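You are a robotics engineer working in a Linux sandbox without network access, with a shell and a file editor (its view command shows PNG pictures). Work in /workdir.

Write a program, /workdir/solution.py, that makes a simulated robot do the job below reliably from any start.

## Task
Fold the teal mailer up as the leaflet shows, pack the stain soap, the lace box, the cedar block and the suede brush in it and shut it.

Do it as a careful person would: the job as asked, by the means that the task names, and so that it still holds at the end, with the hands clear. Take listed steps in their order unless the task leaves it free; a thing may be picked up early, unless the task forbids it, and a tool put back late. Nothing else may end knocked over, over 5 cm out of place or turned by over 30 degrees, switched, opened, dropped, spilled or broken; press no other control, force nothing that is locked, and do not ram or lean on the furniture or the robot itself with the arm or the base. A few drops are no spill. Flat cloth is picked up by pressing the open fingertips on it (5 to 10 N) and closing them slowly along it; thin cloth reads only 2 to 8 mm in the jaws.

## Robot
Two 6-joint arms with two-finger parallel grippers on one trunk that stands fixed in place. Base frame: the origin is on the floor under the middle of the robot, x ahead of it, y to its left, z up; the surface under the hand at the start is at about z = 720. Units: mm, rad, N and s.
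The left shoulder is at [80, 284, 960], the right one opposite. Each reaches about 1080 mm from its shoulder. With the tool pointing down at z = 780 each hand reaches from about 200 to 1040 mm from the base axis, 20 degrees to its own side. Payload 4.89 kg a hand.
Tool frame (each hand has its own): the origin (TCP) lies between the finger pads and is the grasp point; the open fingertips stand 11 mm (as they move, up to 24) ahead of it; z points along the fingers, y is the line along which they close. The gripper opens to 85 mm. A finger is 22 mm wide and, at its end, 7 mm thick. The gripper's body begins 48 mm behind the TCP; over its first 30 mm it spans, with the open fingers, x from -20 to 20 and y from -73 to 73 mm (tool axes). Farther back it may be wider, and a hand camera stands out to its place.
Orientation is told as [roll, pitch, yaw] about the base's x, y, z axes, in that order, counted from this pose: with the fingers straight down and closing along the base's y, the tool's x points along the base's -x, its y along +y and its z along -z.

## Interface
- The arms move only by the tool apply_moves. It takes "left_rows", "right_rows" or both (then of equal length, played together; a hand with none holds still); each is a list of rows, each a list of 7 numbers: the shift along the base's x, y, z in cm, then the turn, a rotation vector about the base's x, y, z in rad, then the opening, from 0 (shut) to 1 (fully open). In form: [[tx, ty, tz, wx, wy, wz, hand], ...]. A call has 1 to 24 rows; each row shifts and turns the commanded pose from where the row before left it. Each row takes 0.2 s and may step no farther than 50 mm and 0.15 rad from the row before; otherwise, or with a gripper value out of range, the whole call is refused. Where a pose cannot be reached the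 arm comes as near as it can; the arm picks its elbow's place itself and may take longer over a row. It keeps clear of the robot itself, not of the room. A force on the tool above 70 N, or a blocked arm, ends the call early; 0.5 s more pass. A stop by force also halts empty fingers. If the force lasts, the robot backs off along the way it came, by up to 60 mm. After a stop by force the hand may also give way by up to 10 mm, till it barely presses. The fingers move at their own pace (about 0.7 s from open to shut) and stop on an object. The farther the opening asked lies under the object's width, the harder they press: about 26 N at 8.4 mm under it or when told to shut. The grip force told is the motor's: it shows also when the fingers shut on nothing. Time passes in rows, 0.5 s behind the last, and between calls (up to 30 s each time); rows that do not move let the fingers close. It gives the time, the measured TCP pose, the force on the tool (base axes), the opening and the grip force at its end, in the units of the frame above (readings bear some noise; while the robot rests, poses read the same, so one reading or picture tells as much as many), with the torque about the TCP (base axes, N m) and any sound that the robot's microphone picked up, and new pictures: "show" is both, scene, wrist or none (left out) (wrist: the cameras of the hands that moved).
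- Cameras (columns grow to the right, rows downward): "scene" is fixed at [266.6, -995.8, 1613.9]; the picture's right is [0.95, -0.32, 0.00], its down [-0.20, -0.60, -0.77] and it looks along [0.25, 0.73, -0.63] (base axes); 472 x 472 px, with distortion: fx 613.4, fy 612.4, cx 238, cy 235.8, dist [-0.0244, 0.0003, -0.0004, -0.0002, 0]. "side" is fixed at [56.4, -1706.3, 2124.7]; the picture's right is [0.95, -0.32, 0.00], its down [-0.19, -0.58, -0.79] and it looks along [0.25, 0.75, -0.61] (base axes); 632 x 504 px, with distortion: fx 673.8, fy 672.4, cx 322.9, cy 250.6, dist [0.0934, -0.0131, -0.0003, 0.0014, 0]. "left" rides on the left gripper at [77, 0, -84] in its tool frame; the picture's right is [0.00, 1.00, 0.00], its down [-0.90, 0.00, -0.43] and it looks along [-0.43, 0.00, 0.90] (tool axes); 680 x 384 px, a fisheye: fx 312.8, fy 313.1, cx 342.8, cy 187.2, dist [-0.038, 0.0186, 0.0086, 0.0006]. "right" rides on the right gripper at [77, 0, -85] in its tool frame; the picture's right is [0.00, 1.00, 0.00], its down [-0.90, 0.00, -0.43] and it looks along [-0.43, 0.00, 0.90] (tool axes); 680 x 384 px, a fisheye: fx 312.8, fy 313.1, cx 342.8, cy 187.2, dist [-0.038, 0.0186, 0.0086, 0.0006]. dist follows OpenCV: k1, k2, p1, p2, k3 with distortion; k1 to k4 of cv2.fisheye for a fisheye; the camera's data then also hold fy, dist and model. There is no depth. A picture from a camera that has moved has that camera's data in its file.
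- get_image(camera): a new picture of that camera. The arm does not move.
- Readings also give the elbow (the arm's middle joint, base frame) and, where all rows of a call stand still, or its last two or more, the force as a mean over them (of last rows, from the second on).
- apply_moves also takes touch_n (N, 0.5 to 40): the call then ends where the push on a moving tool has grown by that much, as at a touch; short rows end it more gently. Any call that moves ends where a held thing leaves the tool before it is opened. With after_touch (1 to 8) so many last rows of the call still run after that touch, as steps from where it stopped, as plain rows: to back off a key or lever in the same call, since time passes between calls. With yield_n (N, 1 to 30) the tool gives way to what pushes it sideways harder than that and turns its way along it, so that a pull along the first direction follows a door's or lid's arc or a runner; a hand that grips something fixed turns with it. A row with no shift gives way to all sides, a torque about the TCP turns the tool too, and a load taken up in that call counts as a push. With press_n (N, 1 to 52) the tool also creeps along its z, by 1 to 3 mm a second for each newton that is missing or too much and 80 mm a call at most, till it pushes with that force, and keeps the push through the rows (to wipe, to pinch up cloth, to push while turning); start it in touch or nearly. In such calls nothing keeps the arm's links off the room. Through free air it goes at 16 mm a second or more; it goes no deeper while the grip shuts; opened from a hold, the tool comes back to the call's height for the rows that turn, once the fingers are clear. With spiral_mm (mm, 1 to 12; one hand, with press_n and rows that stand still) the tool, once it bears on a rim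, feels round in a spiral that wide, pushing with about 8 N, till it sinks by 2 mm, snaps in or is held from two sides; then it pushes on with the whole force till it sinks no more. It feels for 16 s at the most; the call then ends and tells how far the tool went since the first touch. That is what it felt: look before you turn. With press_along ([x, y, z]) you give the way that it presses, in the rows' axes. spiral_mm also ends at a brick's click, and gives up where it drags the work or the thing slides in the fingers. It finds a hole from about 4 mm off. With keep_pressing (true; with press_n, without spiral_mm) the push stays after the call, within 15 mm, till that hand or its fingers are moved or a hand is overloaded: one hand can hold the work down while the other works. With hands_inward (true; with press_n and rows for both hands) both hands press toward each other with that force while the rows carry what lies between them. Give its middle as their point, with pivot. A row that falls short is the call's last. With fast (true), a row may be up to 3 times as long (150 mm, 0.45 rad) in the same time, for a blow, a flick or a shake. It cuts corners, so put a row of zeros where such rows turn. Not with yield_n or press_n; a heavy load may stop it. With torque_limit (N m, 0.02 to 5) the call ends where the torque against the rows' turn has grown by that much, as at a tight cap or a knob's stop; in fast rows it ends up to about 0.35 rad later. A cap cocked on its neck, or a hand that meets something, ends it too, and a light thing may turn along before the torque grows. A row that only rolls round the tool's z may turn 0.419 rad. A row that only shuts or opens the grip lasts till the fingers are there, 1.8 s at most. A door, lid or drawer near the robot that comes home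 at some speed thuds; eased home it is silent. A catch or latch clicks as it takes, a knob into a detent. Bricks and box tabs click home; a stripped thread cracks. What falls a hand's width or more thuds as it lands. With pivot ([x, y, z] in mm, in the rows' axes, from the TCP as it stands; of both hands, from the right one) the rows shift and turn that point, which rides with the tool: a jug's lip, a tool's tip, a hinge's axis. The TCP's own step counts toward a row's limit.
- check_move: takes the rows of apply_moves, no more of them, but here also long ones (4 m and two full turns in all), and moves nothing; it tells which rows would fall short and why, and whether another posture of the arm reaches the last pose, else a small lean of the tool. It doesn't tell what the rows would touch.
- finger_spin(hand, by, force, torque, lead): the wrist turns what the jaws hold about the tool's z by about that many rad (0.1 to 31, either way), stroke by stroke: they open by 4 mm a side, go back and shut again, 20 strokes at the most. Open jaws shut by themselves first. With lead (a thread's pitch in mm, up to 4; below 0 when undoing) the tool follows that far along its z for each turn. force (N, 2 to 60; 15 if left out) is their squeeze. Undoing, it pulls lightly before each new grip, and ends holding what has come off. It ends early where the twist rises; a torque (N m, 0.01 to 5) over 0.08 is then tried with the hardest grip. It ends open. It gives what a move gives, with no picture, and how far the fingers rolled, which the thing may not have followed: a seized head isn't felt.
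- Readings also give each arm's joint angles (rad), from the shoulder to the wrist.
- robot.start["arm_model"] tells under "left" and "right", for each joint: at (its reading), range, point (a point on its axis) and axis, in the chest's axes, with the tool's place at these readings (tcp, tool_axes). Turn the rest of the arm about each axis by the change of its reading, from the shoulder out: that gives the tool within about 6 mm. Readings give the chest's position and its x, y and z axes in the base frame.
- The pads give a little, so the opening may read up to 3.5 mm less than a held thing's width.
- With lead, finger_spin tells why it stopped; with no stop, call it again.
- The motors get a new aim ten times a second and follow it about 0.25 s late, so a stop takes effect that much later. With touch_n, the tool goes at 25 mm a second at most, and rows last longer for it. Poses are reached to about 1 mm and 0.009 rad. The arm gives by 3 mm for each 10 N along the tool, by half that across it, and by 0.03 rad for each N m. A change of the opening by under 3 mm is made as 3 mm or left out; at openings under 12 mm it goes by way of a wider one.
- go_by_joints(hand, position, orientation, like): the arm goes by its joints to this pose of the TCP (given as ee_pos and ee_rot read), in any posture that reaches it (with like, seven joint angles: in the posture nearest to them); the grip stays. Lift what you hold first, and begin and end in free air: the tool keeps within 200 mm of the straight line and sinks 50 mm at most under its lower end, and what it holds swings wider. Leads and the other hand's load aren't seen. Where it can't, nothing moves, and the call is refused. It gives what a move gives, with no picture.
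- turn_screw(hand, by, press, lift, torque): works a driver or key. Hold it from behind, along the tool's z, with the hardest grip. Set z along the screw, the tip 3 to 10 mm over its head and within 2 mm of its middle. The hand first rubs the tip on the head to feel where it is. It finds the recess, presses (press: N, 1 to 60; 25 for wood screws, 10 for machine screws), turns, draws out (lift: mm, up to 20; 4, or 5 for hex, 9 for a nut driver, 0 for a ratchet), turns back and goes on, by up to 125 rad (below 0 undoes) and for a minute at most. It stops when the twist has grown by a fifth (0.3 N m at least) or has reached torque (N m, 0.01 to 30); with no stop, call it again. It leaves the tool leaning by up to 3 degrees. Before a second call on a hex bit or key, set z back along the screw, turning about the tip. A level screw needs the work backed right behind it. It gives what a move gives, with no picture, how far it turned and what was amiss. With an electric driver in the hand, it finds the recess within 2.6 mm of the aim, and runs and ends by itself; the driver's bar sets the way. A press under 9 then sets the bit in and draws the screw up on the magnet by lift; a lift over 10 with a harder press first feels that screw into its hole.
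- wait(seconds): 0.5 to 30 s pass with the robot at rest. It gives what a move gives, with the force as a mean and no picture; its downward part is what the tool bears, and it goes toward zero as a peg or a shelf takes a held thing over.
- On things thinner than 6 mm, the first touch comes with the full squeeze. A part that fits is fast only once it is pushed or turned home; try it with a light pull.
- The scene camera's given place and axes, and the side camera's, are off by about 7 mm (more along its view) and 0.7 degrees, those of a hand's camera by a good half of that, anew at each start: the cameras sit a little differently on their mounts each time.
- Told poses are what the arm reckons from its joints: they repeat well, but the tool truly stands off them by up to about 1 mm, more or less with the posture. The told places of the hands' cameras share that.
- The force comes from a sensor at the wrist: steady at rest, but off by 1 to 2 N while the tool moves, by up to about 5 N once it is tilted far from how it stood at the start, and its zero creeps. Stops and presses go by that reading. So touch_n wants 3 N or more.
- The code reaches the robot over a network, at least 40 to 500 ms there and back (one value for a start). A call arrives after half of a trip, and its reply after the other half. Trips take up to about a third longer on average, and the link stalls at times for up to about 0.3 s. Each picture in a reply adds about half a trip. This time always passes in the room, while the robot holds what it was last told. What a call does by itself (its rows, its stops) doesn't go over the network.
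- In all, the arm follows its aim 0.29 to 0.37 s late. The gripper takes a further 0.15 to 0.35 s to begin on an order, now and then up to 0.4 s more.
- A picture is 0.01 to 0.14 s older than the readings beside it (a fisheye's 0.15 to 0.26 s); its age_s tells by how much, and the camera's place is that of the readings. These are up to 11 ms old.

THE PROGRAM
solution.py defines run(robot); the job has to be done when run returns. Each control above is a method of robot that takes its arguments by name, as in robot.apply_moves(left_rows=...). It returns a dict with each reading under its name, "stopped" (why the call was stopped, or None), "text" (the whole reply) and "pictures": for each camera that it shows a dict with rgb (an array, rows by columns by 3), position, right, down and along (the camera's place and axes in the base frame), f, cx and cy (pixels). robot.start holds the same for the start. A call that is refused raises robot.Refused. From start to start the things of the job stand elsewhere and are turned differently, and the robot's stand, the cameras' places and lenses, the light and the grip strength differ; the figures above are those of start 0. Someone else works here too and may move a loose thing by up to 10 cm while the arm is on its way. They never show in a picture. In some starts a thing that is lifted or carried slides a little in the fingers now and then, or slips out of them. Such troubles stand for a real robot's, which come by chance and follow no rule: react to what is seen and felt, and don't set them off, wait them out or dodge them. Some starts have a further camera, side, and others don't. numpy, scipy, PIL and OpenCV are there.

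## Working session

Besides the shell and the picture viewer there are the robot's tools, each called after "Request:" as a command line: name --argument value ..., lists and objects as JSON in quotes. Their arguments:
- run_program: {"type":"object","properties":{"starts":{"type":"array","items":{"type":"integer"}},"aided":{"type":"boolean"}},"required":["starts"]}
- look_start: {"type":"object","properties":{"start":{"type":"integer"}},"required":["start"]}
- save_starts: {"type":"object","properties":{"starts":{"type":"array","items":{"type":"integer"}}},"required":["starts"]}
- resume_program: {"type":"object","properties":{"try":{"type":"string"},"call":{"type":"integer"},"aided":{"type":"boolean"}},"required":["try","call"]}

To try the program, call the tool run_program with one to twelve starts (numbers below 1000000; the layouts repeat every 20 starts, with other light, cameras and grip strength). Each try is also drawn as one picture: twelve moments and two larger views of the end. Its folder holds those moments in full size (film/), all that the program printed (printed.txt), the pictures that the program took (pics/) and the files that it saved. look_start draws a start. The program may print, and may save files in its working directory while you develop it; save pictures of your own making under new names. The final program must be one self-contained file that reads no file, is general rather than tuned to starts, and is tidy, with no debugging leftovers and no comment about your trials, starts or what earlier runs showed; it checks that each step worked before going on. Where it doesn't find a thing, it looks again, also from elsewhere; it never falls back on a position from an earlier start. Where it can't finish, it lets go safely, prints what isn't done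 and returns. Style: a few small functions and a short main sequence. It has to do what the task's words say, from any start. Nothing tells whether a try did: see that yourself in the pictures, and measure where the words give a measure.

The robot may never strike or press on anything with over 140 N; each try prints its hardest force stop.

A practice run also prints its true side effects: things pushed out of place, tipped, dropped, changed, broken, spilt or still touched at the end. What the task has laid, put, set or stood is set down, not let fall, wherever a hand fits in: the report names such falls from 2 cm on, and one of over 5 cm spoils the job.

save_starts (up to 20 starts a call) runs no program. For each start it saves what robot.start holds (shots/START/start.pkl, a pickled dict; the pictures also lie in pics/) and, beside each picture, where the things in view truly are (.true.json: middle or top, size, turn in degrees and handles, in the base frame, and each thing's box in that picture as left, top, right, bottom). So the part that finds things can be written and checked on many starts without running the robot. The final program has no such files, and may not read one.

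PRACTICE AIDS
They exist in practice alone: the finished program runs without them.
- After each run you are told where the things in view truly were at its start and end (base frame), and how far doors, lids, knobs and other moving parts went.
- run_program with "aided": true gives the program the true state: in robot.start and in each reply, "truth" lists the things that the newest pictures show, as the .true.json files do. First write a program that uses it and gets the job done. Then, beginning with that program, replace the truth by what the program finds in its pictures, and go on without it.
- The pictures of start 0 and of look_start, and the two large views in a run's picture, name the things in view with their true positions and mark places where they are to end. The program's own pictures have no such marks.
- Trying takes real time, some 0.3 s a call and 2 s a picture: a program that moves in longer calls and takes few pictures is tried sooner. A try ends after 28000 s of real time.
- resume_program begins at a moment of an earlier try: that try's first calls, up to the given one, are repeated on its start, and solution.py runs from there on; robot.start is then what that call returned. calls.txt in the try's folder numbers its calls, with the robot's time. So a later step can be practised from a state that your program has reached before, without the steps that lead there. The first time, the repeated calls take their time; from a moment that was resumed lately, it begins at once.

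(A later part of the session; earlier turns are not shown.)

Request:
run_program --starts '[120,121,123,124,126,128,129,131]' --aided true

```text
start 120: the program ran to its end; ended at 1151 s after 736 calls; force stops 0; side effects: none; picture: runs/059_start120/film.png
truly, at the start (base frame, mm): teal mailer middle [518.0, -115.0, 721.0], turned -133.0 degrees; stain soap middle [448.0, 165.0, 738.0], turned -85.0 degrees; teal mailer inside top [521.0, -118.0, 723.0], turned -133.0 degrees; lace box middle [522.0, 176.0, 737.0], turned -91.0 degrees; cedar block middle [596.0, 170.0, 737.0], turned -85.0 degrees; suede brush middle [670.0, 180.0, 737.0], turned -91.0 degrees; teal mailer back wall middle [585.0, -176.0, 721.0], turned to -0.0 degrees (shut 90.0, open 0.0); teal mailer right back ear middle [501.0, -265.0, 721.0], turned to 0.0 degrees (shut 90.0, open 0.0); teal mailer right outer wall middle [432.0, -209.0, 721.0], turned to 0.0 degrees (shut 90.0, open 0.0); teal mailer right wall top middle [410.0, -233.0, 721.0], turned to 0.0 degrees (shut 90.0, open 0.0); teal mailer right lid wing middle [578.0, -317.0, 721.0], turned to 0.0 degrees (shut 90.0, open 0.0); teal mailer lid middle [650.0, -236.0, 721.0], turned to 0.0 degrees (shut 90.0, open 0.0); teal mailer right inner wall middle [389.0, -256.0, 721.0], turned to 0.0 degrees (shut 90.0, open 0.0); teal mailer front wall middle [452.0, -54.0, 721.0], turned to 0.0 degrees (shut 90.0, open 0.0); goods board middle [559.0, 173.0, 724.0], turned -88.0 degrees; teal mailer right front ear middle [370.0, -145.0, 721.0], turned to -0.0 degrees (shut 90.0, open 0.0)
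truly, at the end (base frame, mm): teal mailer middle [552.0, -192.0, 721.0], turned -90.0 degrees; stain soap middle [571.0, -139.0, 732.0], turned -90.0 degrees; teal mailer inside top [556.0, -192.0, 723.0], turned -90.0 degrees; lace box middle [527.0, -226.0, 731.0], turned -90.0 degrees; cedar block middle [516.0, -97.0, 789.0], turned -89.0 degrees; suede brush middle [670.0, 180.0, 737.0], turned -91.0 degrees; teal mailer right wall top middle [553.0, -287.0, 779.0], turned to 91.2 degrees (shut 90.0, open 0.0); teal mailer right front ear middle [519.0, -288.0, 749.0], turned to 89.5 degrees (shut 90.0, open 0.0); teal mailer right lid wing middle [615.0, -277.0, 844.0], turned to 94.2 degrees (shut 90.0, open 0.0); teal mailer right outer wall middle [553.0, -291.0, 751.0], turned to 89.5 degrees (shut 90.0, open 0.0); teal mailer right inner wall middle [553.0, -284.0, 751.0], turned to 88.1 degrees (shut 90.0, open 0.0); yellow t-shirt middle [611.0, -721.0, 751.0], its own corners (two of the hem, then the upper outer ends) [[583.0, -755.0, 722.0], [594.0, -697.0, 721.0], [579.0, -635.0, 721.0], [648.0, -769.0, 721.0]], the middle of its top edge [627.0, -665.0, 742.0], 20% lying open; teal mailer right back ear middle [587.0, -287.0, 750.0], turned to 89.5 degrees (shut 90.0, open 0.0); goods board middle [559.0, 173.0, 724.0], turned -88.0 degrees; teal mailer front wall middle [491.0, -193.0, 750.0], turned to 89.5 degrees (shut 90.0, open 0.0); teal mailer tuck flap middle [639.0, -192.0, 914.0], turned to 52.2 degrees (shut 90.0, open 0.0)
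truly, parts that move: teal mailer back wall turns from 90 (shut) to 0 (open) degrees: -0 at the start, -0 to 136.8 on the way, 89.4 at the end; teal mailer right back ear turns from 90 (shut) to 0 (open) degrees: 0 at the start, -3.4 to 154.4 on the way, 89.5 at the end; teal mailer right outer wall turns from 90 (shut) to 0 (open) degrees: 0 at the start, 0 to 90.6 on the way, 89.5 at the end; teal mailer right wall top turns from 90 (shut) to 0 (open) degrees: 0 at the start, 0 to 92.8 on the way, 91.2 at the end; teal mailer right lid wing turns from 90 (shut) to 0 (open) degrees: 0 at the start, 0 to 168.4 on the way, 94.2 at the end; teal mailer lid turns from 90 (shut) to 0 (open) degrees: 0 at the start, -35.6 to 13.6 on the way, -18.3 at the end; teal mailer right inner wall turns from 90 (shut) to 0 (open) degrees: 0 at the start, 0 to 137.7 on the way, 88.1 at the end; teal mailer front wall turns from 90 (shut) to 0 (open) degrees: 0 at the start, 0 to 134.3 on the way, 89.5 at the end
pack: the stain soap slipped out of the fingers
pack: the lace box slipped out of the fingers
pack: the cedar block slipped out of the fingers
pack: the cedar block is not where it was
pack: the cedar block is not where it was
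pack: the cedar block is not where it was
pack: the cedar block is not where it was
pack: the cedar block is not where it was
pack: the cedar block is not where it was
Stopped: the cedar block cannot be packed. Not done: pack the cedar block, pack the suede brush, shut the lid.

start 121: the program ran to its end; ended at 1752 s after 1082 calls; force stops 3, the hardest at 76 N; side effects: cedar block was let fall 5 cm into its place; picture: runs/059_start121/film.png
truly, at the start (base frame, mm): teal mailer middle [377.0, -123.0, 721.0], turned -70.0 degrees; stain soap middle [516.0, 216.0, 738.0], turned 37.0 degrees; teal mailer inside top [381.0, -122.0, 723.0], turned -70.0 degrees; lace box middle [468.0, 272.0, 737.0], turned 31.0 degrees; cedar block middle [432.0, 338.0, 737.0], turned 37.0 degrees; suede brush middle [384.0, 394.0, 737.0], turned 31.0 degrees; teal mailer tuck flap middle [626.0, -32.0, 721.0], turned to -0.0 degrees (shut 90.0, open 0.0); goods board middle [450.0, 305.0, 724.0], turned 34.0 degrees; teal mailer lid middle [546.0, -61.0, 721.0], turned to -0.0 degrees (shut 90.0, open 0.0); leaflet middle [809.0, -153.0, 853.0], turned -92.0 degrees; teal mailer right lid wing middle [585.0, -162.0, 721.0], turned to 0.0 degrees (shut 90.0, open 0.0); teal mailer left lid wing middle [510.0, 41.0, 721.0], turned to 0.0 degrees (shut 90.0, open 0.0); teal mailer back wall middle [463.0, -92.0, 721.0], turned to -0.0 degrees (shut 90.0, open 0.0); teal mailer right back ear middle [504.0, -207.0, 721.0], turned to 0.0 degrees (shut 90.0, open 0.0); teal mailer left back ear middle [419.0, 22.0, 721.0], turned to 0.0 degrees (shut 90.0, open 0.0); teal mailer right outer wall middle [422.0, -243.0, 721.0], turned to 0.0 degrees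 (shut 90.0, open 0.0)
truly, at the end (base frame, mm): teal mailer middle [264.0, -100.0, 722.0], turned -84.0 degrees; stain soap middle [290.0, -128.0, 732.0], turned -88.0 degrees; teal mailer inside top [268.0, -99.0, 723.0], turned -84.0 degrees; lace box middle [248.0, -142.0, 731.0], turned 93.0 degrees; cedar block middle [238.0, -60.0, 731.0], turned 97.0 degrees; suede brush middle [232.0, -55.0, 748.0], turned -81.0 degrees; teal mailer right lid wing middle [308.0, -181.0, 839.0], turned to 94.4 degrees (shut 90.0, open 0.0); teal mailer left lid wing middle [289.0, -4.0, 839.0], turned to 76.4 degrees (shut 90.0, open 0.0); teal mailer tuck flap middle [289.0, -97.0, 896.0], turned to 91.3 degrees (shut 90.0, open 0.0); teal mailer lid middle [320.0, -94.0, 839.0], turned to 5.7 degrees (shut 90.0, open 0.0); teal mailer right wall top middle [274.0, -194.0, 780.0], turned to 86.9 degrees (shut 90.0, open 0.0); teal mailer left wall top middle [253.0, -5.0, 779.0], turned to 94.9 degrees (shut 90.0, open 0.0); teal mailer right back ear middle [308.0, -191.0, 749.0], turned to 89.5 degrees (shut 90.0, open 0.0); teal mailer right outer wall middle [275.0, -198.0, 751.0], turned to 89.5 degrees (shut 90.0, open 0.0); teal mailer right inner wall middle [274.0, -191.0, 751.0], turned to 92.4 degrees (shut 90.0, open 0.0); teal mailer left back ear middle [287.0, -1.0, 749.0], turned to 89.5 degrees (shut 90.0, open 0.0)
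truly, parts that move: teal mailer tuck flap turns from 90 (shut) to 0 (open) degrees: -0 at the start, -0 to 156.5 on the way, 91.3 at the end; teal mailer lid turns from 90 (shut) to 0 (open) degrees: -0 at the start, -37.1 to 25.1 on the way, 5.7 at the end; teal mailer right lid wing turns from 90 (shut) to 0 (open) degrees: 0 at the start, 0 to 167.3 on the way, 94.4 at the end; teal mailer left lid wing turns from 90 (shut) to 0 (open) degrees: 0 at the start, -1.1 to 168.3 on the way, 76.4 at the end; teal mailer back wall turns from 90 (shut) to 0 (open) degrees: -0 at the start, -0 to 138.3 on the way, 89.7 at the end; teal mailer right back ear turns from 90 (shut) to 0 (open) degrees: 0 at the start, -5.7 to 158.2 on the way, 89.5 at the end; teal mailer left back ear turns from 90 (shut) to 0 (open) degrees: 0 at the start, -5.7 to 156.9 on the way, 89.5 at the end; teal mailer right outer wall turns from 90 (shut) to 0 (open) degrees: 0 at the start, 0 to 90.5 on the way, 89.5 at the end
pack: the stain soap slipped out of the fingers
pack: the lace box slipped out of the fingers
pack: the cedar block slipped out of the fingers
pack: the suede brush slipped out of the fingers
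shut_lid: stopped in row 21 (left hand): the force on the tool passed its limit at 70 N (the readings are from after the stop); the commanded pose is now the measured one
shut_lid: stopped in row 16 (left hand): the force on the tool passed its limit at 73 N (the readings are from after the stop); the commanded pose is now the measured one
shut_lid: stopped in row 24 (left hand): the force on the tool passed its limit at 76 N (the readings are from after the stop); the commanded pose is now the measured one
shut_lid: a place is out of reach
shut_lid: a place is out of reach
shut_lid: a place is out of reach
shut_lid: a place is out of reach
Stopped: the step 'shut lid' does not work. Not done: shut the lid.

start 123: the program ran to its end; ended at 1169 s after 745 calls; force stops 0; side effects: cedar block was dropped, not set down; suede brush was dropped, not set down; cedar block was let fall 7 cm into its place; suede brush was let fall 7 cm into its place; picture: runs/059_start123/film.png
truly, at the start (base frame, mm): teal mailer middle [408.0, -33.0, 721.0], turned -117.0 degrees; stain soap middle [382.0, 301.0, 738.0], turned -2.0 degrees; teal mailer inside top [411.0, -35.0, 723.0], turned -117.0 degrees; lace box middle [381.0, 375.0, 737.0], turned -8.0 degrees; cedar block middle [396.0, 448.0, 737.0], turned -2.0 degrees; suede brush middle [395.0, 522.0, 737.0], turned -8.0 degrees; teal mailer left back ear middle [543.0, 34.0, 721.0], turned to 0.0 degrees (shut 90.0, open 0.0); teal mailer left lid wing middle [618.0, -20.0, 721.0], turned to 0.0 degrees (shut 90.0, open 0.0); teal mailer back wall middle [488.0, -75.0, 721.0], turned to -0.0 degrees (shut 90.0, open 0.0); leaflet middle [793.0, -45.0, 853.0], turned -91.0 degrees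; teal mailer left outer wall middle [467.0, 80.0, 721.0], turned to 0.0 degrees (shut 90.0, open 0.0); teal mailer lid middle [567.0, -116.0, 721.0], turned to 0.0 degrees (shut 90.0, open 0.0); goods board middle [388.0, 412.0, 724.0], turned -5.0 degrees; teal mailer left wall top middle [481.0, 109.0, 721.0], turned to 0.0 degrees (shut 90.0, open 0.0); teal mailer left inner wall middle [496.0, 137.0, 721.0], turned to 0.0 degrees (shut 90.0, open 0.0); teal mailer tuck flap middle [643.0, -155.0, 721.0], turned to -0.0 degrees (shut 90.0, open 0.0)
truly, at the end (base frame, mm): teal mailer middle [491.0, -88.0, 721.0], turned -91.0 degrees; stain soap middle [522.0, -124.0, 732.0], turned 87.0 degrees; teal mailer inside top [495.0, -88.0, 723.0], turned -91.0 degrees; lace box middle [463.0, -125.0, 731.0], turned 90.0 degrees; cedar block middle [464.0, -49.0, 731.0], turned 90.0 degrees; suede brush middle [412.0, 77.0, 728.0], turned 138.0 degrees; yellow t-shirt middle [461.0, -621.0, 751.0], its own corners (two of the hem, then the upper outer ends) [[433.0, -655.0, 722.0], [444.0, -597.0, 721.0], [429.0, -535.0, 721.0], [498.0, -669.0, 721.0]], the middle of its top edge [477.0, -565.0, 742.0], 20% lying open; teal mailer right lid wing middle [550.0, -174.0, 844.0], turned to 95.1 degrees (shut 90.0, open 0.0); teal mailer right wall top middle [490.0, -183.0, 780.0], turned to 88.6 degrees (shut 90.0, open 0.0); teal mailer right front ear middle [455.0, -182.0, 749.0], turned to 89.5 degrees (shut 90.0, open 0.0); teal mailer right outer wall middle [490.0, -186.0, 751.0], turned to 89.5 degrees (shut 90.0, open 0.0); teal mailer right inner wall middle [490.0, -179.0, 751.0], turned to 90.7 degrees (shut 90.0, open 0.0); teal mailer right back ear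 middle [524.0, -183.0, 749.0], turned to 89.5 degrees (shut 90.0, open 0.0); teal mailer tuck flap middle [576.0, -89.0, 914.0], turned to 52.5 degrees (shut 90.0, open 0.0); teal mailer lid middle [572.0, -89.0, 836.0], turned to -18.1 degrees (shut 90.0, open 0.0); teal mailer front wall middle [430.0, -87.0, 750.0], turned to 89.5 degrees (shut 90.0, open 0.0)
truly, parts that move: teal mailer left back ear turns from 90 (shut) to 0 (open) degrees: 0 at the start, -5.5 to 157.7 on the way, 89.5 at the end; teal mailer left lid wing turns from 90 (shut) to 0 (open) degrees: 0 at the start, 0 to 166.9 on the way, 94.6 at the end; teal mailer back wall turns from 90 (shut) to 0 (open) degrees: -0 at the start, -0 to 138.2 on the way, 89.9 at the end; teal mailer left outer wall turns from 90 (shut) to 0 (open) degrees: 0 at the start, 0 to 90.4 on the way, 89.5 at the end; teal mailer lid turns from 90 (shut) to 0 (open) degrees: 0 at the start, -35.5 to 16 on the way, -18.1 at the end; teal mailer left wall top turns from 90 (shut) to 0 (open) degrees: 0 at the start, -0.4 to 91.5 on the way, 89.9 at the end; teal mailer left inner wall turns from 90 (shut) to 0 (open) degrees: 0 at the start, 0 to 128.7 on the way, 89.4 at the end; teal mailer tuck flap turns from 90 (shut) to 0 (open) degrees: -0 at the start, -0 to 112.5 on the way, 52.5 at the end
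pack: the stain soap stayed behind
pack: the stain soap slipped out of the fingers
pack: the stain soap slipped out of the fingers
pack: the lace box slipped out of the fingers
pack: the cedar block slipped out of the fingers
pack: the suede brush slipped out of the fingers
pack: the suede brush is not where it was
pack: the suede brush is not where it was
pack: the suede brush is not where it was
pack: the suede brush is not where it was
pack: the suede brush is not where it was
pack: the suede brush is not where it was
Stopped: the suede brush cannot be packed. Not done: pack the suede brush, shut the lid.

start 124: the program ran to its end; ended at 1091 s after 670 calls; force stops 0; side effects: lace box was dropped, not set down; lace box was let fall 5 cm into its place; picture: runs/059_start124/film.png
truly, at the start (base frame, mm): teal mailer middle [430.0, -71.0, 721.0], turned -84.0 degrees; stain soap middle [700.0, 313.0, 738.0], turned 115.0 degrees; teal mailer inside top [434.0, -71.0, 723.0], turned -84.0 degrees; lace box middle [635.0, 278.0, 737.0], turned 109.0 degrees; cedar block middle [563.0, 258.0, 737.0], turned 115.0 degrees; suede brush middle [498.0, 222.0, 737.0], turned 109.0 degrees; teal mailer lid middle [609.0, -52.0, 721.0], turned to 0.0 degrees (shut 90.0, open 0.0); teal mailer tuck flap middle [693.0, -43.0, 721.0], turned to -0.0 degrees (shut 90.0, open 0.0); teal mailer right lid wing middle [622.0, -160.0, 721.0], turned to 0.0 degrees (shut 90.0, open 0.0); teal mailer back wall middle [520.0, -61.0, 721.0], turned to -0.0 degrees (shut 90.0, open 0.0); teal mailer right back ear middle [532.0, -183.0, 721.0], turned to 0.0 degrees (shut 90.0, open 0.0); teal mailer left lid wing middle [598.0, 56.0, 721.0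], turned to 0.0 degrees (shut 90.0, open 0.0); goods board middle [599.0, 268.0, 724.0], turned 112.0 degrees; teal mailer left back ear middle [506.0, 60.0, 721.0], turned to 0.0 degrees (shut 90.0, open 0.0); teal mailer right outer wall middle [444.0, -198.0, 721.0], turned to 0.0 degrees (shut 90.0, open 0.0); leaflet middle [910.0, 47.0, 853.0], turned -98.0 degrees
truly, at the end (base frame, mm): teal mailer middle [553.0, -111.0, 721.0], turned -96.0 degrees; stain soap middle [578.0, -148.0, 732.0], turned 93.0 degrees; teal mailer inside top [557.0, -112.0, 723.0], turned -96.0 degrees; lace box middle [518.0, 53.0, 728.0], turned -95.0 degrees; cedar block middle [563.0, 258.0, 737.0], turned 115.0 degrees; suede brush middle [498.0, 222.0, 737.0], turned 109.0 degrees; teal mailer left lid wing middle [624.0, -26.0, 844.0], turned to 76.1 degrees (shut 90.0, open 0.0); teal mailer left wall top middle [562.0, -16.0, 779.0], turned to 92.2 degrees (shut 90.0, open 0.0); teal mailer tuck flap middle [638.0, -120.0, 913.0], turned to 57.2 degrees (shut 90.0, open 0.0); teal mailer left front ear middle [528.0, -13.0, 750.0], turned to 89.5 degrees (shut 90.0, open 0.0); teal mailer left outer wall middle [562.0, -13.0, 751.0], turned to 89.5 degrees (shut 90.0, open 0.0); teal mailer left inner wall middle [562.0, -20.0, 751.0], turned to 87.1 degrees (shut 90.0, open 0.0); teal mailer lid middle [634.0, -119.0, 836.0], turned to -18.5 degrees (shut 90.0, open 0.0); teal mailer left back ear middle [596.0, -20.0, 750.0], turned to 89.5 degrees (shut 90.0, open 0.0); teal mailer front wall middle [491.0, -105.0, 750.0], turned to 89.4 degrees (shut 90.0, open 0.0); teal mailer right lid wing middle [606.0, -202.0, 844.0], turned to 95.5 degrees (shut 90.0, open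 0.0)
truly, parts that move: teal mailer lid turns from 90 (shut) to 0 (open) degrees: 0 at the start, -37.6 to 12.7 on the way, -18.5 at the end; teal mailer tuck flap turns from 90 (shut) to 0 (open) degrees: -0 at the start, -0 to 113.3 on the way, 57.2 at the end; teal mailer right lid wing turns from 90 (shut) to 0 (open) degrees: 0 at the start, 0 to 169.5 on the way, 95.5 at the end; teal mailer back wall turns from 90 (shut) to 0 (open) degrees: -0 at the start, -0 to 138.7 on the way, 89.4 at the end; teal mailer right back ear turns from 90 (shut) to 0 (open) degrees: 0 at the start, -6.4 to 157.5 on the way, 89.5 at the end; teal mailer left lid wing turns from 90 (shut) to 0 (open) degrees: 0 at the start, 0 to 168.5 on the way, 76.1 at the end; teal mailer left back ear turns from 90 (shut) to 0 (open) degrees: 0 at the start, -6.4 to 156.9 on the way, 89.5 at the end; teal mailer right outer wall turns from 90 (shut) to 0 (open) degrees: 0 at the start, 0 to 90.5 on the way, 89.5 at the end
pack: the stain soap slipped out of the fingers
pack: the lace box slipped out of the fingers
pack: there is no room for the fingers beside the lace box
pack: the lace box does not lie still
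pack: the lace box does not lie still
pack: there is no room for the fingers beside the lace box
Stopped: the lace box cannot be packed. Not done: pack the lace box, pack the cedar block, pack the suede brush, shut the lid.

start 126: the program ran to its end; ended at 1743 s after 899 calls; force stops 0; side effects: suede brush was dropped, not set down; suede brush was let fall 6 cm into its place; picture: runs/059_start126/film.png
truly, at the start (base frame, mm): teal mailer middle [641.0, -176.0, 721.0], turned -93.0 degrees; stain soap middle [678.0, 164.0, 738.0], turned 19.0 degrees; teal mailer inside top [645.0, -176.0, 723.0], turned -93.0 degrees; lace box middle [649.0, 233.0, 737.0], turned 13.0 degrees; cedar block middle [636.0, 306.0, 737.0], turned 19.0 degrees; suede brush middle [608.0, 375.0, 737.0], turned 13.0 degrees; goods board middle [643.0, 269.0, 724.0], turned 16.0 degrees; teal mailer front wall middle [551.0, -172.0, 721.0], turned to 0.0 degrees (shut 90.0, open 0.0); teal mailer left front ear middle [557.0, -50.0, 721.0], turned to -0.0 degrees (shut 90.0, open 0.0); teal mailer right front ear middle [546.0, -294.0, 721.0], turned to -0.0 degrees (shut 90.0, open 0.0); teal mailer left outer wall middle [647.0, -48.0, 721.0], turned to 0.0 degrees (shut 90.0, open 0.0); teal mailer right outer wall middle [635.0, -303.0, 721.0], turned to 0.0 degrees (shut 90.0, open 0.0); teal mailer left wall top middle [648.0, -16.0, 721.0], turned to 0.0 degrees (shut 90.0, open 0.0); teal mailer back wall middle [731.0, -180.0, 721.0], turned to -0.0 degrees (shut 90.0, open 0.0); teal mailer right wall top middle [634.0, -335.0, 721.0], turned to 0.0 degrees (shut 90.0, open 0.0); teal mailer left inner wall middle [650.0, 16.0, 721.0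], turned to 0.0 degrees (shut 90.0, open 0.0)
truly, at the end (base frame, mm): teal mailer middle [555.0, -207.0, 721.0], turned -84.0 degrees; stain soap middle [592.0, -240.0, 732.0], turned 87.0 degrees; teal mailer inside top [559.0, -207.0, 723.0], turned -84.0 degrees; lace box middle [535.0, -253.0, 731.0], turned 96.0 degrees; cedar block middle [538.0, -165.0, 731.0], turned 104.0 degrees; suede brush middle [577.0, -166.0, 743.0], turned -117.0 degrees; teal mailer lid middle [557.0, -207.0, 787.0], turned to 82.9 degrees (shut 90.0, open 0.0); teal mailer tuck flap middle [497.0, -213.0, 769.0], turned to 95.4 degrees (shut 90.0, open 0.0); teal mailer front wall middle [493.0, -213.0, 750.0], turned to 89.5 degrees (shut 90.0, open 0.0); teal mailer left wall top middle [545.0, -113.0, 780.0], turned to 89.9 degrees (shut 90.0, open 0.0); teal mailer left lid wing middle [545.0, -128.0, 767.0], turned to 109.5 degrees (shut 90.0, open 0.0); teal mailer right wall top middle [564.0, -302.0, 779.0], turned to 91.1 degrees (shut 90.0, open 0.0); teal mailer right lid wing middle [561.0, -292.0, 766.0], turned to 96.2 degrees (shut 90.0, open 0.0); teal mailer left front ear middle [511.0, -116.0, 749.0], turned to 89.5 degrees (shut 90.0, open 0.0); teal mailer right front ear middle [530.0, -305.0, 749.0], turned to 89.5 degrees (shut 90.0, open 0.0); teal mailer left inner wall middle [546.0, -116.0, 751.0], turned to 89.4 degrees (shut 90.0, open 0.0)
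truly, parts that move: teal mailer front wall turns from 90 (shut) to 0 (open) degrees: 0 at the start, 0 to 133.9 on the way, 89.5 at the end; teal mailer left front ear turns from 90 (shut) to 0 (open) degrees: -0 at the start, -0 to 158.1 on the way, 89.5 at the end; teal mailer right front ear turns from 90 (shut) to 0 (open) degrees: -0 at the start, -0 to 165.6 on the way, 89.5 at the end; teal mailer left outer wall turns from 90 (shut) to 0 (open) degrees: 0 at the start, 0 to 90.5 on the way, 89.5 at the end; teal mailer right outer wall turns from 90 (shut) to 0 (open) degrees: 0 at the start, 0 to 90.5 on the way, 89.5 at the end; teal mailer left wall top turns from 90 (shut) to 0 (open) degrees: 0 at the start, -0.3 to 91.9 on the way, 89.9 at the end; teal mailer back wall turns from 90 (shut) to 0 (open) degrees: -0 at the start, -0 to 138.6 on the way, 89.4 at the end; teal mailer right wall top turns from 90 (shut) to 0 (open) degrees: 0 at the start, 0 to 93 on the way, 91.1 at the end
pack: the stain soap slipped out of the fingers
pack: the lace box slipped out of the fingers
pack: the cedar block slipped out of the fingers
pack: the suede brush slipped out of the fingers
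Stopped: something keeps the lid from going home. Not done: shut the lid.

start 128: the program ran to its end; ended at 1561 s after 887 calls; force stops 0; side effects: lace box was dropped, not set down; cedar block was dropped, not set down; suede brush was dropped, not set down; lace box was let fall 7 cm into its place; cedar block was let fall 7 cm into its place; suede brush was let fall 5 cm into its place; picture: runs/059_start128/film.png
truly, at the start (base frame, mm): teal mailer middle [457.0, -100.0, 721.0], turned -94.0 degrees; stain soap middle [612.0, 289.0, 738.0], turned 107.0 degrees; teal mailer inside top [461.0, -100.0, 723.0], turned -94.0 degrees; lace box middle [542.0, 264.0, 737.0], turned 101.0 degrees; cedar block middle [468.0, 255.0, 737.0], turned 107.0 degrees; suede brush middle [398.0, 230.0, 737.0], turned 101.0 degrees; teal mailer lid middle [636.0, -113.0, 721.0], turned to 0.0 degrees (shut 90.0, open 0.0); teal mailer back wall middle [547.0, -107.0, 721.0], turned to -0.0 degrees (shut 90.0, open 0.0); teal mailer tuck flap middle [721.0, -119.0, 721.0], turned to -0.0 degrees (shut 90.0, open 0.0); teal mailer right lid wing middle [629.0, -221.0, 721.0], turned to 0.0 degrees (shut 90.0, open 0.0); teal mailer left lid wing middle [645.0, -5.0, 721.0], turned to 0.0 degrees (shut 90.0, open 0.0); goods board middle [505.0, 260.0, 724.0], turned 104.0 degrees; leaflet middle [877.0, -136.0, 853.0], turned -82.0 degrees; teal mailer right back ear middle [537.0, -228.0, 721.0], turned to 0.0 degrees (shut 90.0, open 0.0); teal mailer left back ear middle [555.0, 15.0, 721.0], turned to 0.0 degrees (shut 90.0, open 0.0); teal mailer right outer wall middle [448.0, -227.0, 721.0], turned to 0.0 degrees (shut 90.0, open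 0.0)
truly, at the end (base frame, mm): teal mailer middle [559.0, -164.0, 721.0], turned -92.0 degrees; teal mailer inside top [563.0, -164.0, 723.0], turned -92.0 degrees; lace box middle [532.0, -203.0, 731.0], turned 87.0 degrees; cedar block middle [532.0, -126.0, 731.0], turned 89.0 degrees; suede brush middle [591.0, -125.0, 731.0], turned 64.0 degrees; teal mailer lid middle [559.0, -164.0, 777.0], turned to 90.9 degrees (shut 90.0, open 0.0); teal mailer front wall middle [497.0, -162.0, 750.0], turned to 89.1 degrees (shut 90.0, open 0.0); teal mailer tuck flap middle [500.0, -162.0, 749.0], turned to 88.6 degrees (shut 90.0, open 0.0); teal mailer right wall top middle [556.0, -259.0, 780.0], turned to 88.7 degrees (shut 90.0, open 0.0); teal mailer left wall top middle [563.0, -69.0, 779.0], turned to 91.3 degrees (shut 90.0, open 0.0); teal mailer right lid wing middle [556.0, -249.0, 756.0], turned to 95.0 degrees (shut 90.0, open 0.0); teal mailer left lid wing middle [562.0, -77.0, 756.0], turned to 88.9 degrees (shut 90.0, open 0.0); teal mailer right front ear middle [521.0, -258.0, 750.0], turned to 89.5 degrees (shut 90.0, open 0.0); teal mailer left front ear middle [528.0, -68.0, 750.0], turned to 89.5 degrees (shut 90.0, open 0.0); teal mailer right inner wall middle [556.0, -255.0, 751.0], turned to 90.6 degrees (shut 90.0, open 0.0); teal mailer left inner wall middle [562.0, -73.0, 751.0], turned to 88.0 degrees (shut 90.0, open 0.0)
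truly, parts that move: teal mailer lid turns from 90 (shut) to 0 (open) degrees: 0 at the start, -37 to 91.1 on the way, 90.9 at the end; teal mailer back wall turns from 90 (shut) to 0 (open) degrees: -0 at the start, -0 to 137.4 on the way, 91.3 at the end; teal mailer tuck flap turns from 90 (shut) to 0 (open) degrees: -0 at the start, -0 to 114.1 on the way, 88.6 at the end; teal mailer right lid wing turns from 90 (shut) to 0 (open) degrees: 0 at the start, 0 to 168.3 on the way, 95 at the end; teal mailer left lid wing turns from 90 (shut) to 0 (open) degrees: 0 at the start, 0 to 165.9 on the way, 88.9 at the end; teal mailer right back ear turns from 90 (shut) to 0 (open) degrees: 0 at the start, -4.4 to 158.1 on the way, 89.6 at the end; teal mailer left back ear turns from 90 (shut) to 0 (open) degrees: 0 at the start, -4.4 to 156.3 on the way, 89.5 at the end; teal mailer right outer wall turns from 90 (shut) to 0 (open) degrees: 0 at the start, 0 to 90.6 on the way, 89.5 at the end
pack: the stain soap slipped out of the fingers
pack: the lace box slipped out of the fingers
pack: the cedar block slipped out of the fingers
pack: the cedar block slipped out of the fingers
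pack: the suede brush slipped out of the fingers
The mailer is folded, packed and shut.

start 129: the program ran to its end; ended at 2386 s after 1191 calls; force stops 0; side effects: none; picture: runs/059_start129/film.png
truly, at the start (base frame, mm): teal mailer middle [347.0, -114.0, 721.0], turned -76.0 degrees; stain soap middle [332.0, 294.0, 738.0], turned -105.0 degrees; teal mailer inside top [351.0, -113.0, 723.0], turned -76.0 degrees; lace box middle [405.0, 278.0, 737.0], turned -111.0 degrees; cedar block middle [472.0, 247.0, 737.0], turned -105.0 degrees; suede brush middle [545.0, 232.0, 737.0], turned -111.0 degrees; leaflet middle [757.0, -22.0, 853.0], turned -82.0 degrees; teal mailer tuck flap middle [604.0, -51.0, 721.0], turned to -0.0 degrees (shut 90.0, open 0.0); teal mailer lid middle [522.0, -71.0, 721.0], turned to -0.0 degrees (shut 90.0, open 0.0); teal mailer left lid wing middle [497.0, 34.0, 721.0], turned to 0.0 degrees (shut 90.0, open 0.0); teal mailer back wall middle [436.0, -92.0, 721.0], turned to -0.0 degrees (shut 90.0, open 0.0); teal mailer right lid wing middle [549.0, -176.0, 721.0], turned to 0.0 degrees (shut 90.0, open 0.0); teal mailer left back ear middle [405.0, 26.0, 721.0], turned to 0.0 degrees (shut 90.0, open 0.0); teal mailer right back ear middle [463.0, -211.0, 721.0], turned to 0.0 degrees (shut 90.0, open 0.0); teal mailer left outer wall middle [317.0, 10.0, 721.0], turned to 0.0 degrees (shut 90.0, open 0.0); teal mailer left wall top middle [309.0, 41.0, 721.0], turned to 0.0 degrees (shut 90.0, open 0.0)
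truly, at the end (base frame, mm): teal mailer middle [505.0, -155.0, 721.0], turned -91.0 degrees; stain soap middle [544.0, -189.0, 732.0], turned 89.0 degrees; teal mailer inside top [509.0, -155.0, 723.0], turned -91.0 degrees; lace box middle [478.0, -198.0, 731.0], turned 90.0 degrees; cedar block middle [517.0, -119.0, 731.0], turned -116.0 degrees; suede brush middle [527.0, -114.0, 748.0], turned -119.0 degrees; teal mailer lid middle [506.0, -155.0, 777.0], turned to 91.5 degrees (shut 90.0, open 0.0); teal mailer front wall middle [444.0, -154.0, 750.0], turned to 89.7 degrees (shut 90.0, open 0.0); teal mailer tuck flap middle [447.0, -154.0, 749.0], turned to 88.1 degrees (shut 90.0, open 0.0); teal mailer left wall top middle [507.0, -60.0, 780.0], turned to 87.5 degrees (shut 90.0, open 0.0); teal mailer right wall top middle [504.0, -250.0, 780.0], turned to 88.5 degrees (shut 90.0, open 0.0); teal mailer right lid wing middle [505.0, -227.0, 762.0], turned to 134.5 degrees (shut 90.0, open 0.0); teal mailer left lid wing middle [507.0, -68.0, 756.0], turned to 89.0 degrees (shut 90.0, open 0.0); teal mailer left front ear middle [472.0, -59.0, 749.0], turned to 89.5 degrees (shut 90.0, open 0.0); teal mailer right front ear middle [470.0, -250.0, 749.0], turned to 89.5 degrees (shut 90.0, open 0.0); teal mailer left inner wall middle [507.0, -64.0, 751.0], turned to 91.8 degrees (shut 90.0, open 0.0)
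truly, parts that move: teal mailer tuck flap turns from 90 (shut) to 0 (open) degrees: -0 at the start, -0 to 112.6 on the way, 88.1 at the end; teal mailer lid turns from 90 (shut) to 0 (open) degrees: -0 at the start, -34.9 to 91.5 on the way, 91.5 at the end; teal mailer left lid wing turns from 90 (shut) to 0 (open) degrees: 0 at the start, -0.7 to 166.2 on the way, 89 at the end; teal mailer back wall turns from 90 (shut) to 0 (open) degrees: -0 at the start, -0 to 137.9 on the way, 89.6 at the end; teal mailer right lid wing turns from 90 (shut) to 0 (open) degrees: 0 at the start, 0 to 168.1 on the way, 134.5 at the end; teal mailer left back ear turns from 90 (shut) to 0 (open) degrees: 0 at the start, -5.1 to 155.3 on the way, 89.5 at the end; teal mailer right back ear turns from 90 (shut) to 0 (open) degrees: 0 at the start, -5.1 to 155.2 on the way, 89.6 at the end; teal mailer left outer wall turns from 90 (shut) to 0 (open) degrees: 0 at the start, 0 to 90.5 on the way, 89.5 at the end
pack: the stain soap slipped out of the fingers
pack: the lace box slipped out of the fingers
pack: the cedar block slipped out of the fingers
pack: there is no room for the fingers beside the cedar block
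pack: there is no room for the fingers beside the cedar block
pack: there is no room for the fingers beside the cedar block
pack: the cedar block slipped out of the fingers
pack: the suede brush slipped out of the fingers
The mailer is folded, packed and shut.

start 131: the program ran to its end; ended at 1061 s after 616 calls; force stops 0; side effects: cedar block was dropped, not set down; suede brush was dropped, not set down; cedar block was let fall 7 cm into its place; suede brush was let fall 6 cm into its place; picture: runs/059_start131/film.png
truly, at the start (base frame, mm): teal mailer middle [416.0, -31.0, 721.0], turned -115.0 degrees; stain soap middle [594.0, 328.0, 738.0], turned 77.0 degrees; teal mailer inside top [420.0, -33.0, 723.0], turned -115.0 degrees; lace box middle [521.0, 341.0, 737.0], turned 71.0 degrees; cedar block middle [452.0, 369.0, 737.0], turned 77.0 degrees; suede brush middle [379.0, 382.0, 737.0], turned 71.0 degrees; teal mailer left back ear middle [549.0, 42.0, 721.0], turned to 0.0 degrees (shut 90.0, open 0.0); teal mailer left lid wing middle [626.0, -9.0, 721.0], turned to 0.0 degrees (shut 90.0, open 0.0); teal mailer back wall middle [498.0, -69.0, 721.0], turned to -0.0 degrees (shut 90.0, open 0.0); teal mailer lid middle [579.0, -107.0, 721.0], turned to 0.0 degrees (shut 90.0, open 0.0); leaflet middle [800.0, -12.0, 853.0], turned -85.0 degrees; teal mailer left outer wall middle [471.0, 85.0, 721.0], turned to 0.0 degrees (shut 90.0, open 0.0); teal mailer left wall top middle [484.0, 114.0, 721.0], turned to 0.0 degrees (shut 90.0, open 0.0); teal mailer left inner wall middle [498.0, 143.0, 721.0], turned to 0.0 degrees (shut 90.0, open 0.0); teal mailer tuck flap middle [656.0, -143.0, 721.0], turned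 to -0.0 degrees (shut 90.0, open 0.0); goods board middle [487.0, 355.0, 724.0], turned 74.0 degrees
truly, at the end (base frame, mm): teal mailer middle [495.0, -80.0, 721.0], turned -91.0 degrees; stain soap middle [522.0, -116.0, 732.0], turned -85.0 degrees; teal mailer inside top [499.0, -80.0, 723.0], turned -91.0 degrees; lace box middle [470.0, -112.0, 731.0], turned 89.0 degrees; cedar block middle [510.0, -37.0, 731.0], turned 85.0 degrees; teal mailer lid middle [495.0, -80.0, 777.0], turned to 90.9 degrees (shut 90.0, open 0.0); teal mailer front wall middle [433.0, -78.0, 750.0], turned to 89.2 degrees (shut 90.0, open 0.0); teal mailer tuck flap middle [436.0, -79.0, 749.0], turned to 88.6 degrees (shut 90.0, open 0.0); teal mailer left wall top middle [496.0, 16.0, 780.0], turned to 89.4 degrees (shut 90.0, open 0.0); teal mailer right wall top middle [493.0, -175.0, 779.0], turned to 91.0 degrees (shut 90.0, open 0.0); teal mailer left lid wing middle [496.0, 6.0, 756.0], turned to 94.3 degrees (shut 90.0, open 0.0); teal mailer right lid wing middle [493.0, -165.0, 756.0], turned to 94.6 degrees (shut 90.0, open 0.0); teal mailer left front ear middle [462.0, 16.0, 750.0], turned to 89.5 degrees (shut 90.0, open 0.0); teal mailer right front ear middle [458.0, -174.0, 750.0], turned to 89.5 degrees (shut 90.0, open 0.0); teal mailer left inner wall middle [496.0, 12.0, 751.0], turned to 89.9 degrees (shut 90.0, open 0.0); teal mailer right inner wall middle [493.0, -171.0, 751.0], turned to 88.3 degrees (shut 90.0, open 0.0)
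truly, parts that move: teal mailer left back ear turns from 90 (shut) to 0 (open) degrees: 0 at the start, -6.4 to 152.7 on the way, 89.5 at the end; teal mailer left lid wing turns from 90 (shut) to 0 (open) degrees: 0 at the start, 0 to 165.9 on the way, 94.3 at the end; teal mailer back wall turns from 90 (shut) to 0 (open) degrees: -0 at the start, -0 to 138.7 on the way, 91.3 at the end; teal mailer lid turns from 90 (shut) to 0 (open) degrees: 0 at the start, -36.3 to 91 on the way, 90.9 at the end; teal mailer left outer wall turns from 90 (shut) to 0 (open) degrees: 0 at the start, 0 to 90.5 on the way, 89.5 at the end; teal mailer left wall top turns from 90 (shut) to 0 (open) degrees: 0 at the start, -0.4 to 91 on the way, 89.4 at the end; teal mailer left inner wall turns from 90 (shut) to 0 (open) degrees: 0 at the start, 0 to 128.6 on the way, 89.9 at the end; teal mailer tuck flap turns from 90 (shut) to 0 (open) degrees: -0 at the start, -0 to 113 on the way, 88.6 at the end
pack: the stain soap slipped out of the fingers
pack: the lace box slipped out of the fingers
pack: the cedar block slipped out of the fingers
pack: the suede brush slipped out of the fingers
The mailer is folded, packed and shut.
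```

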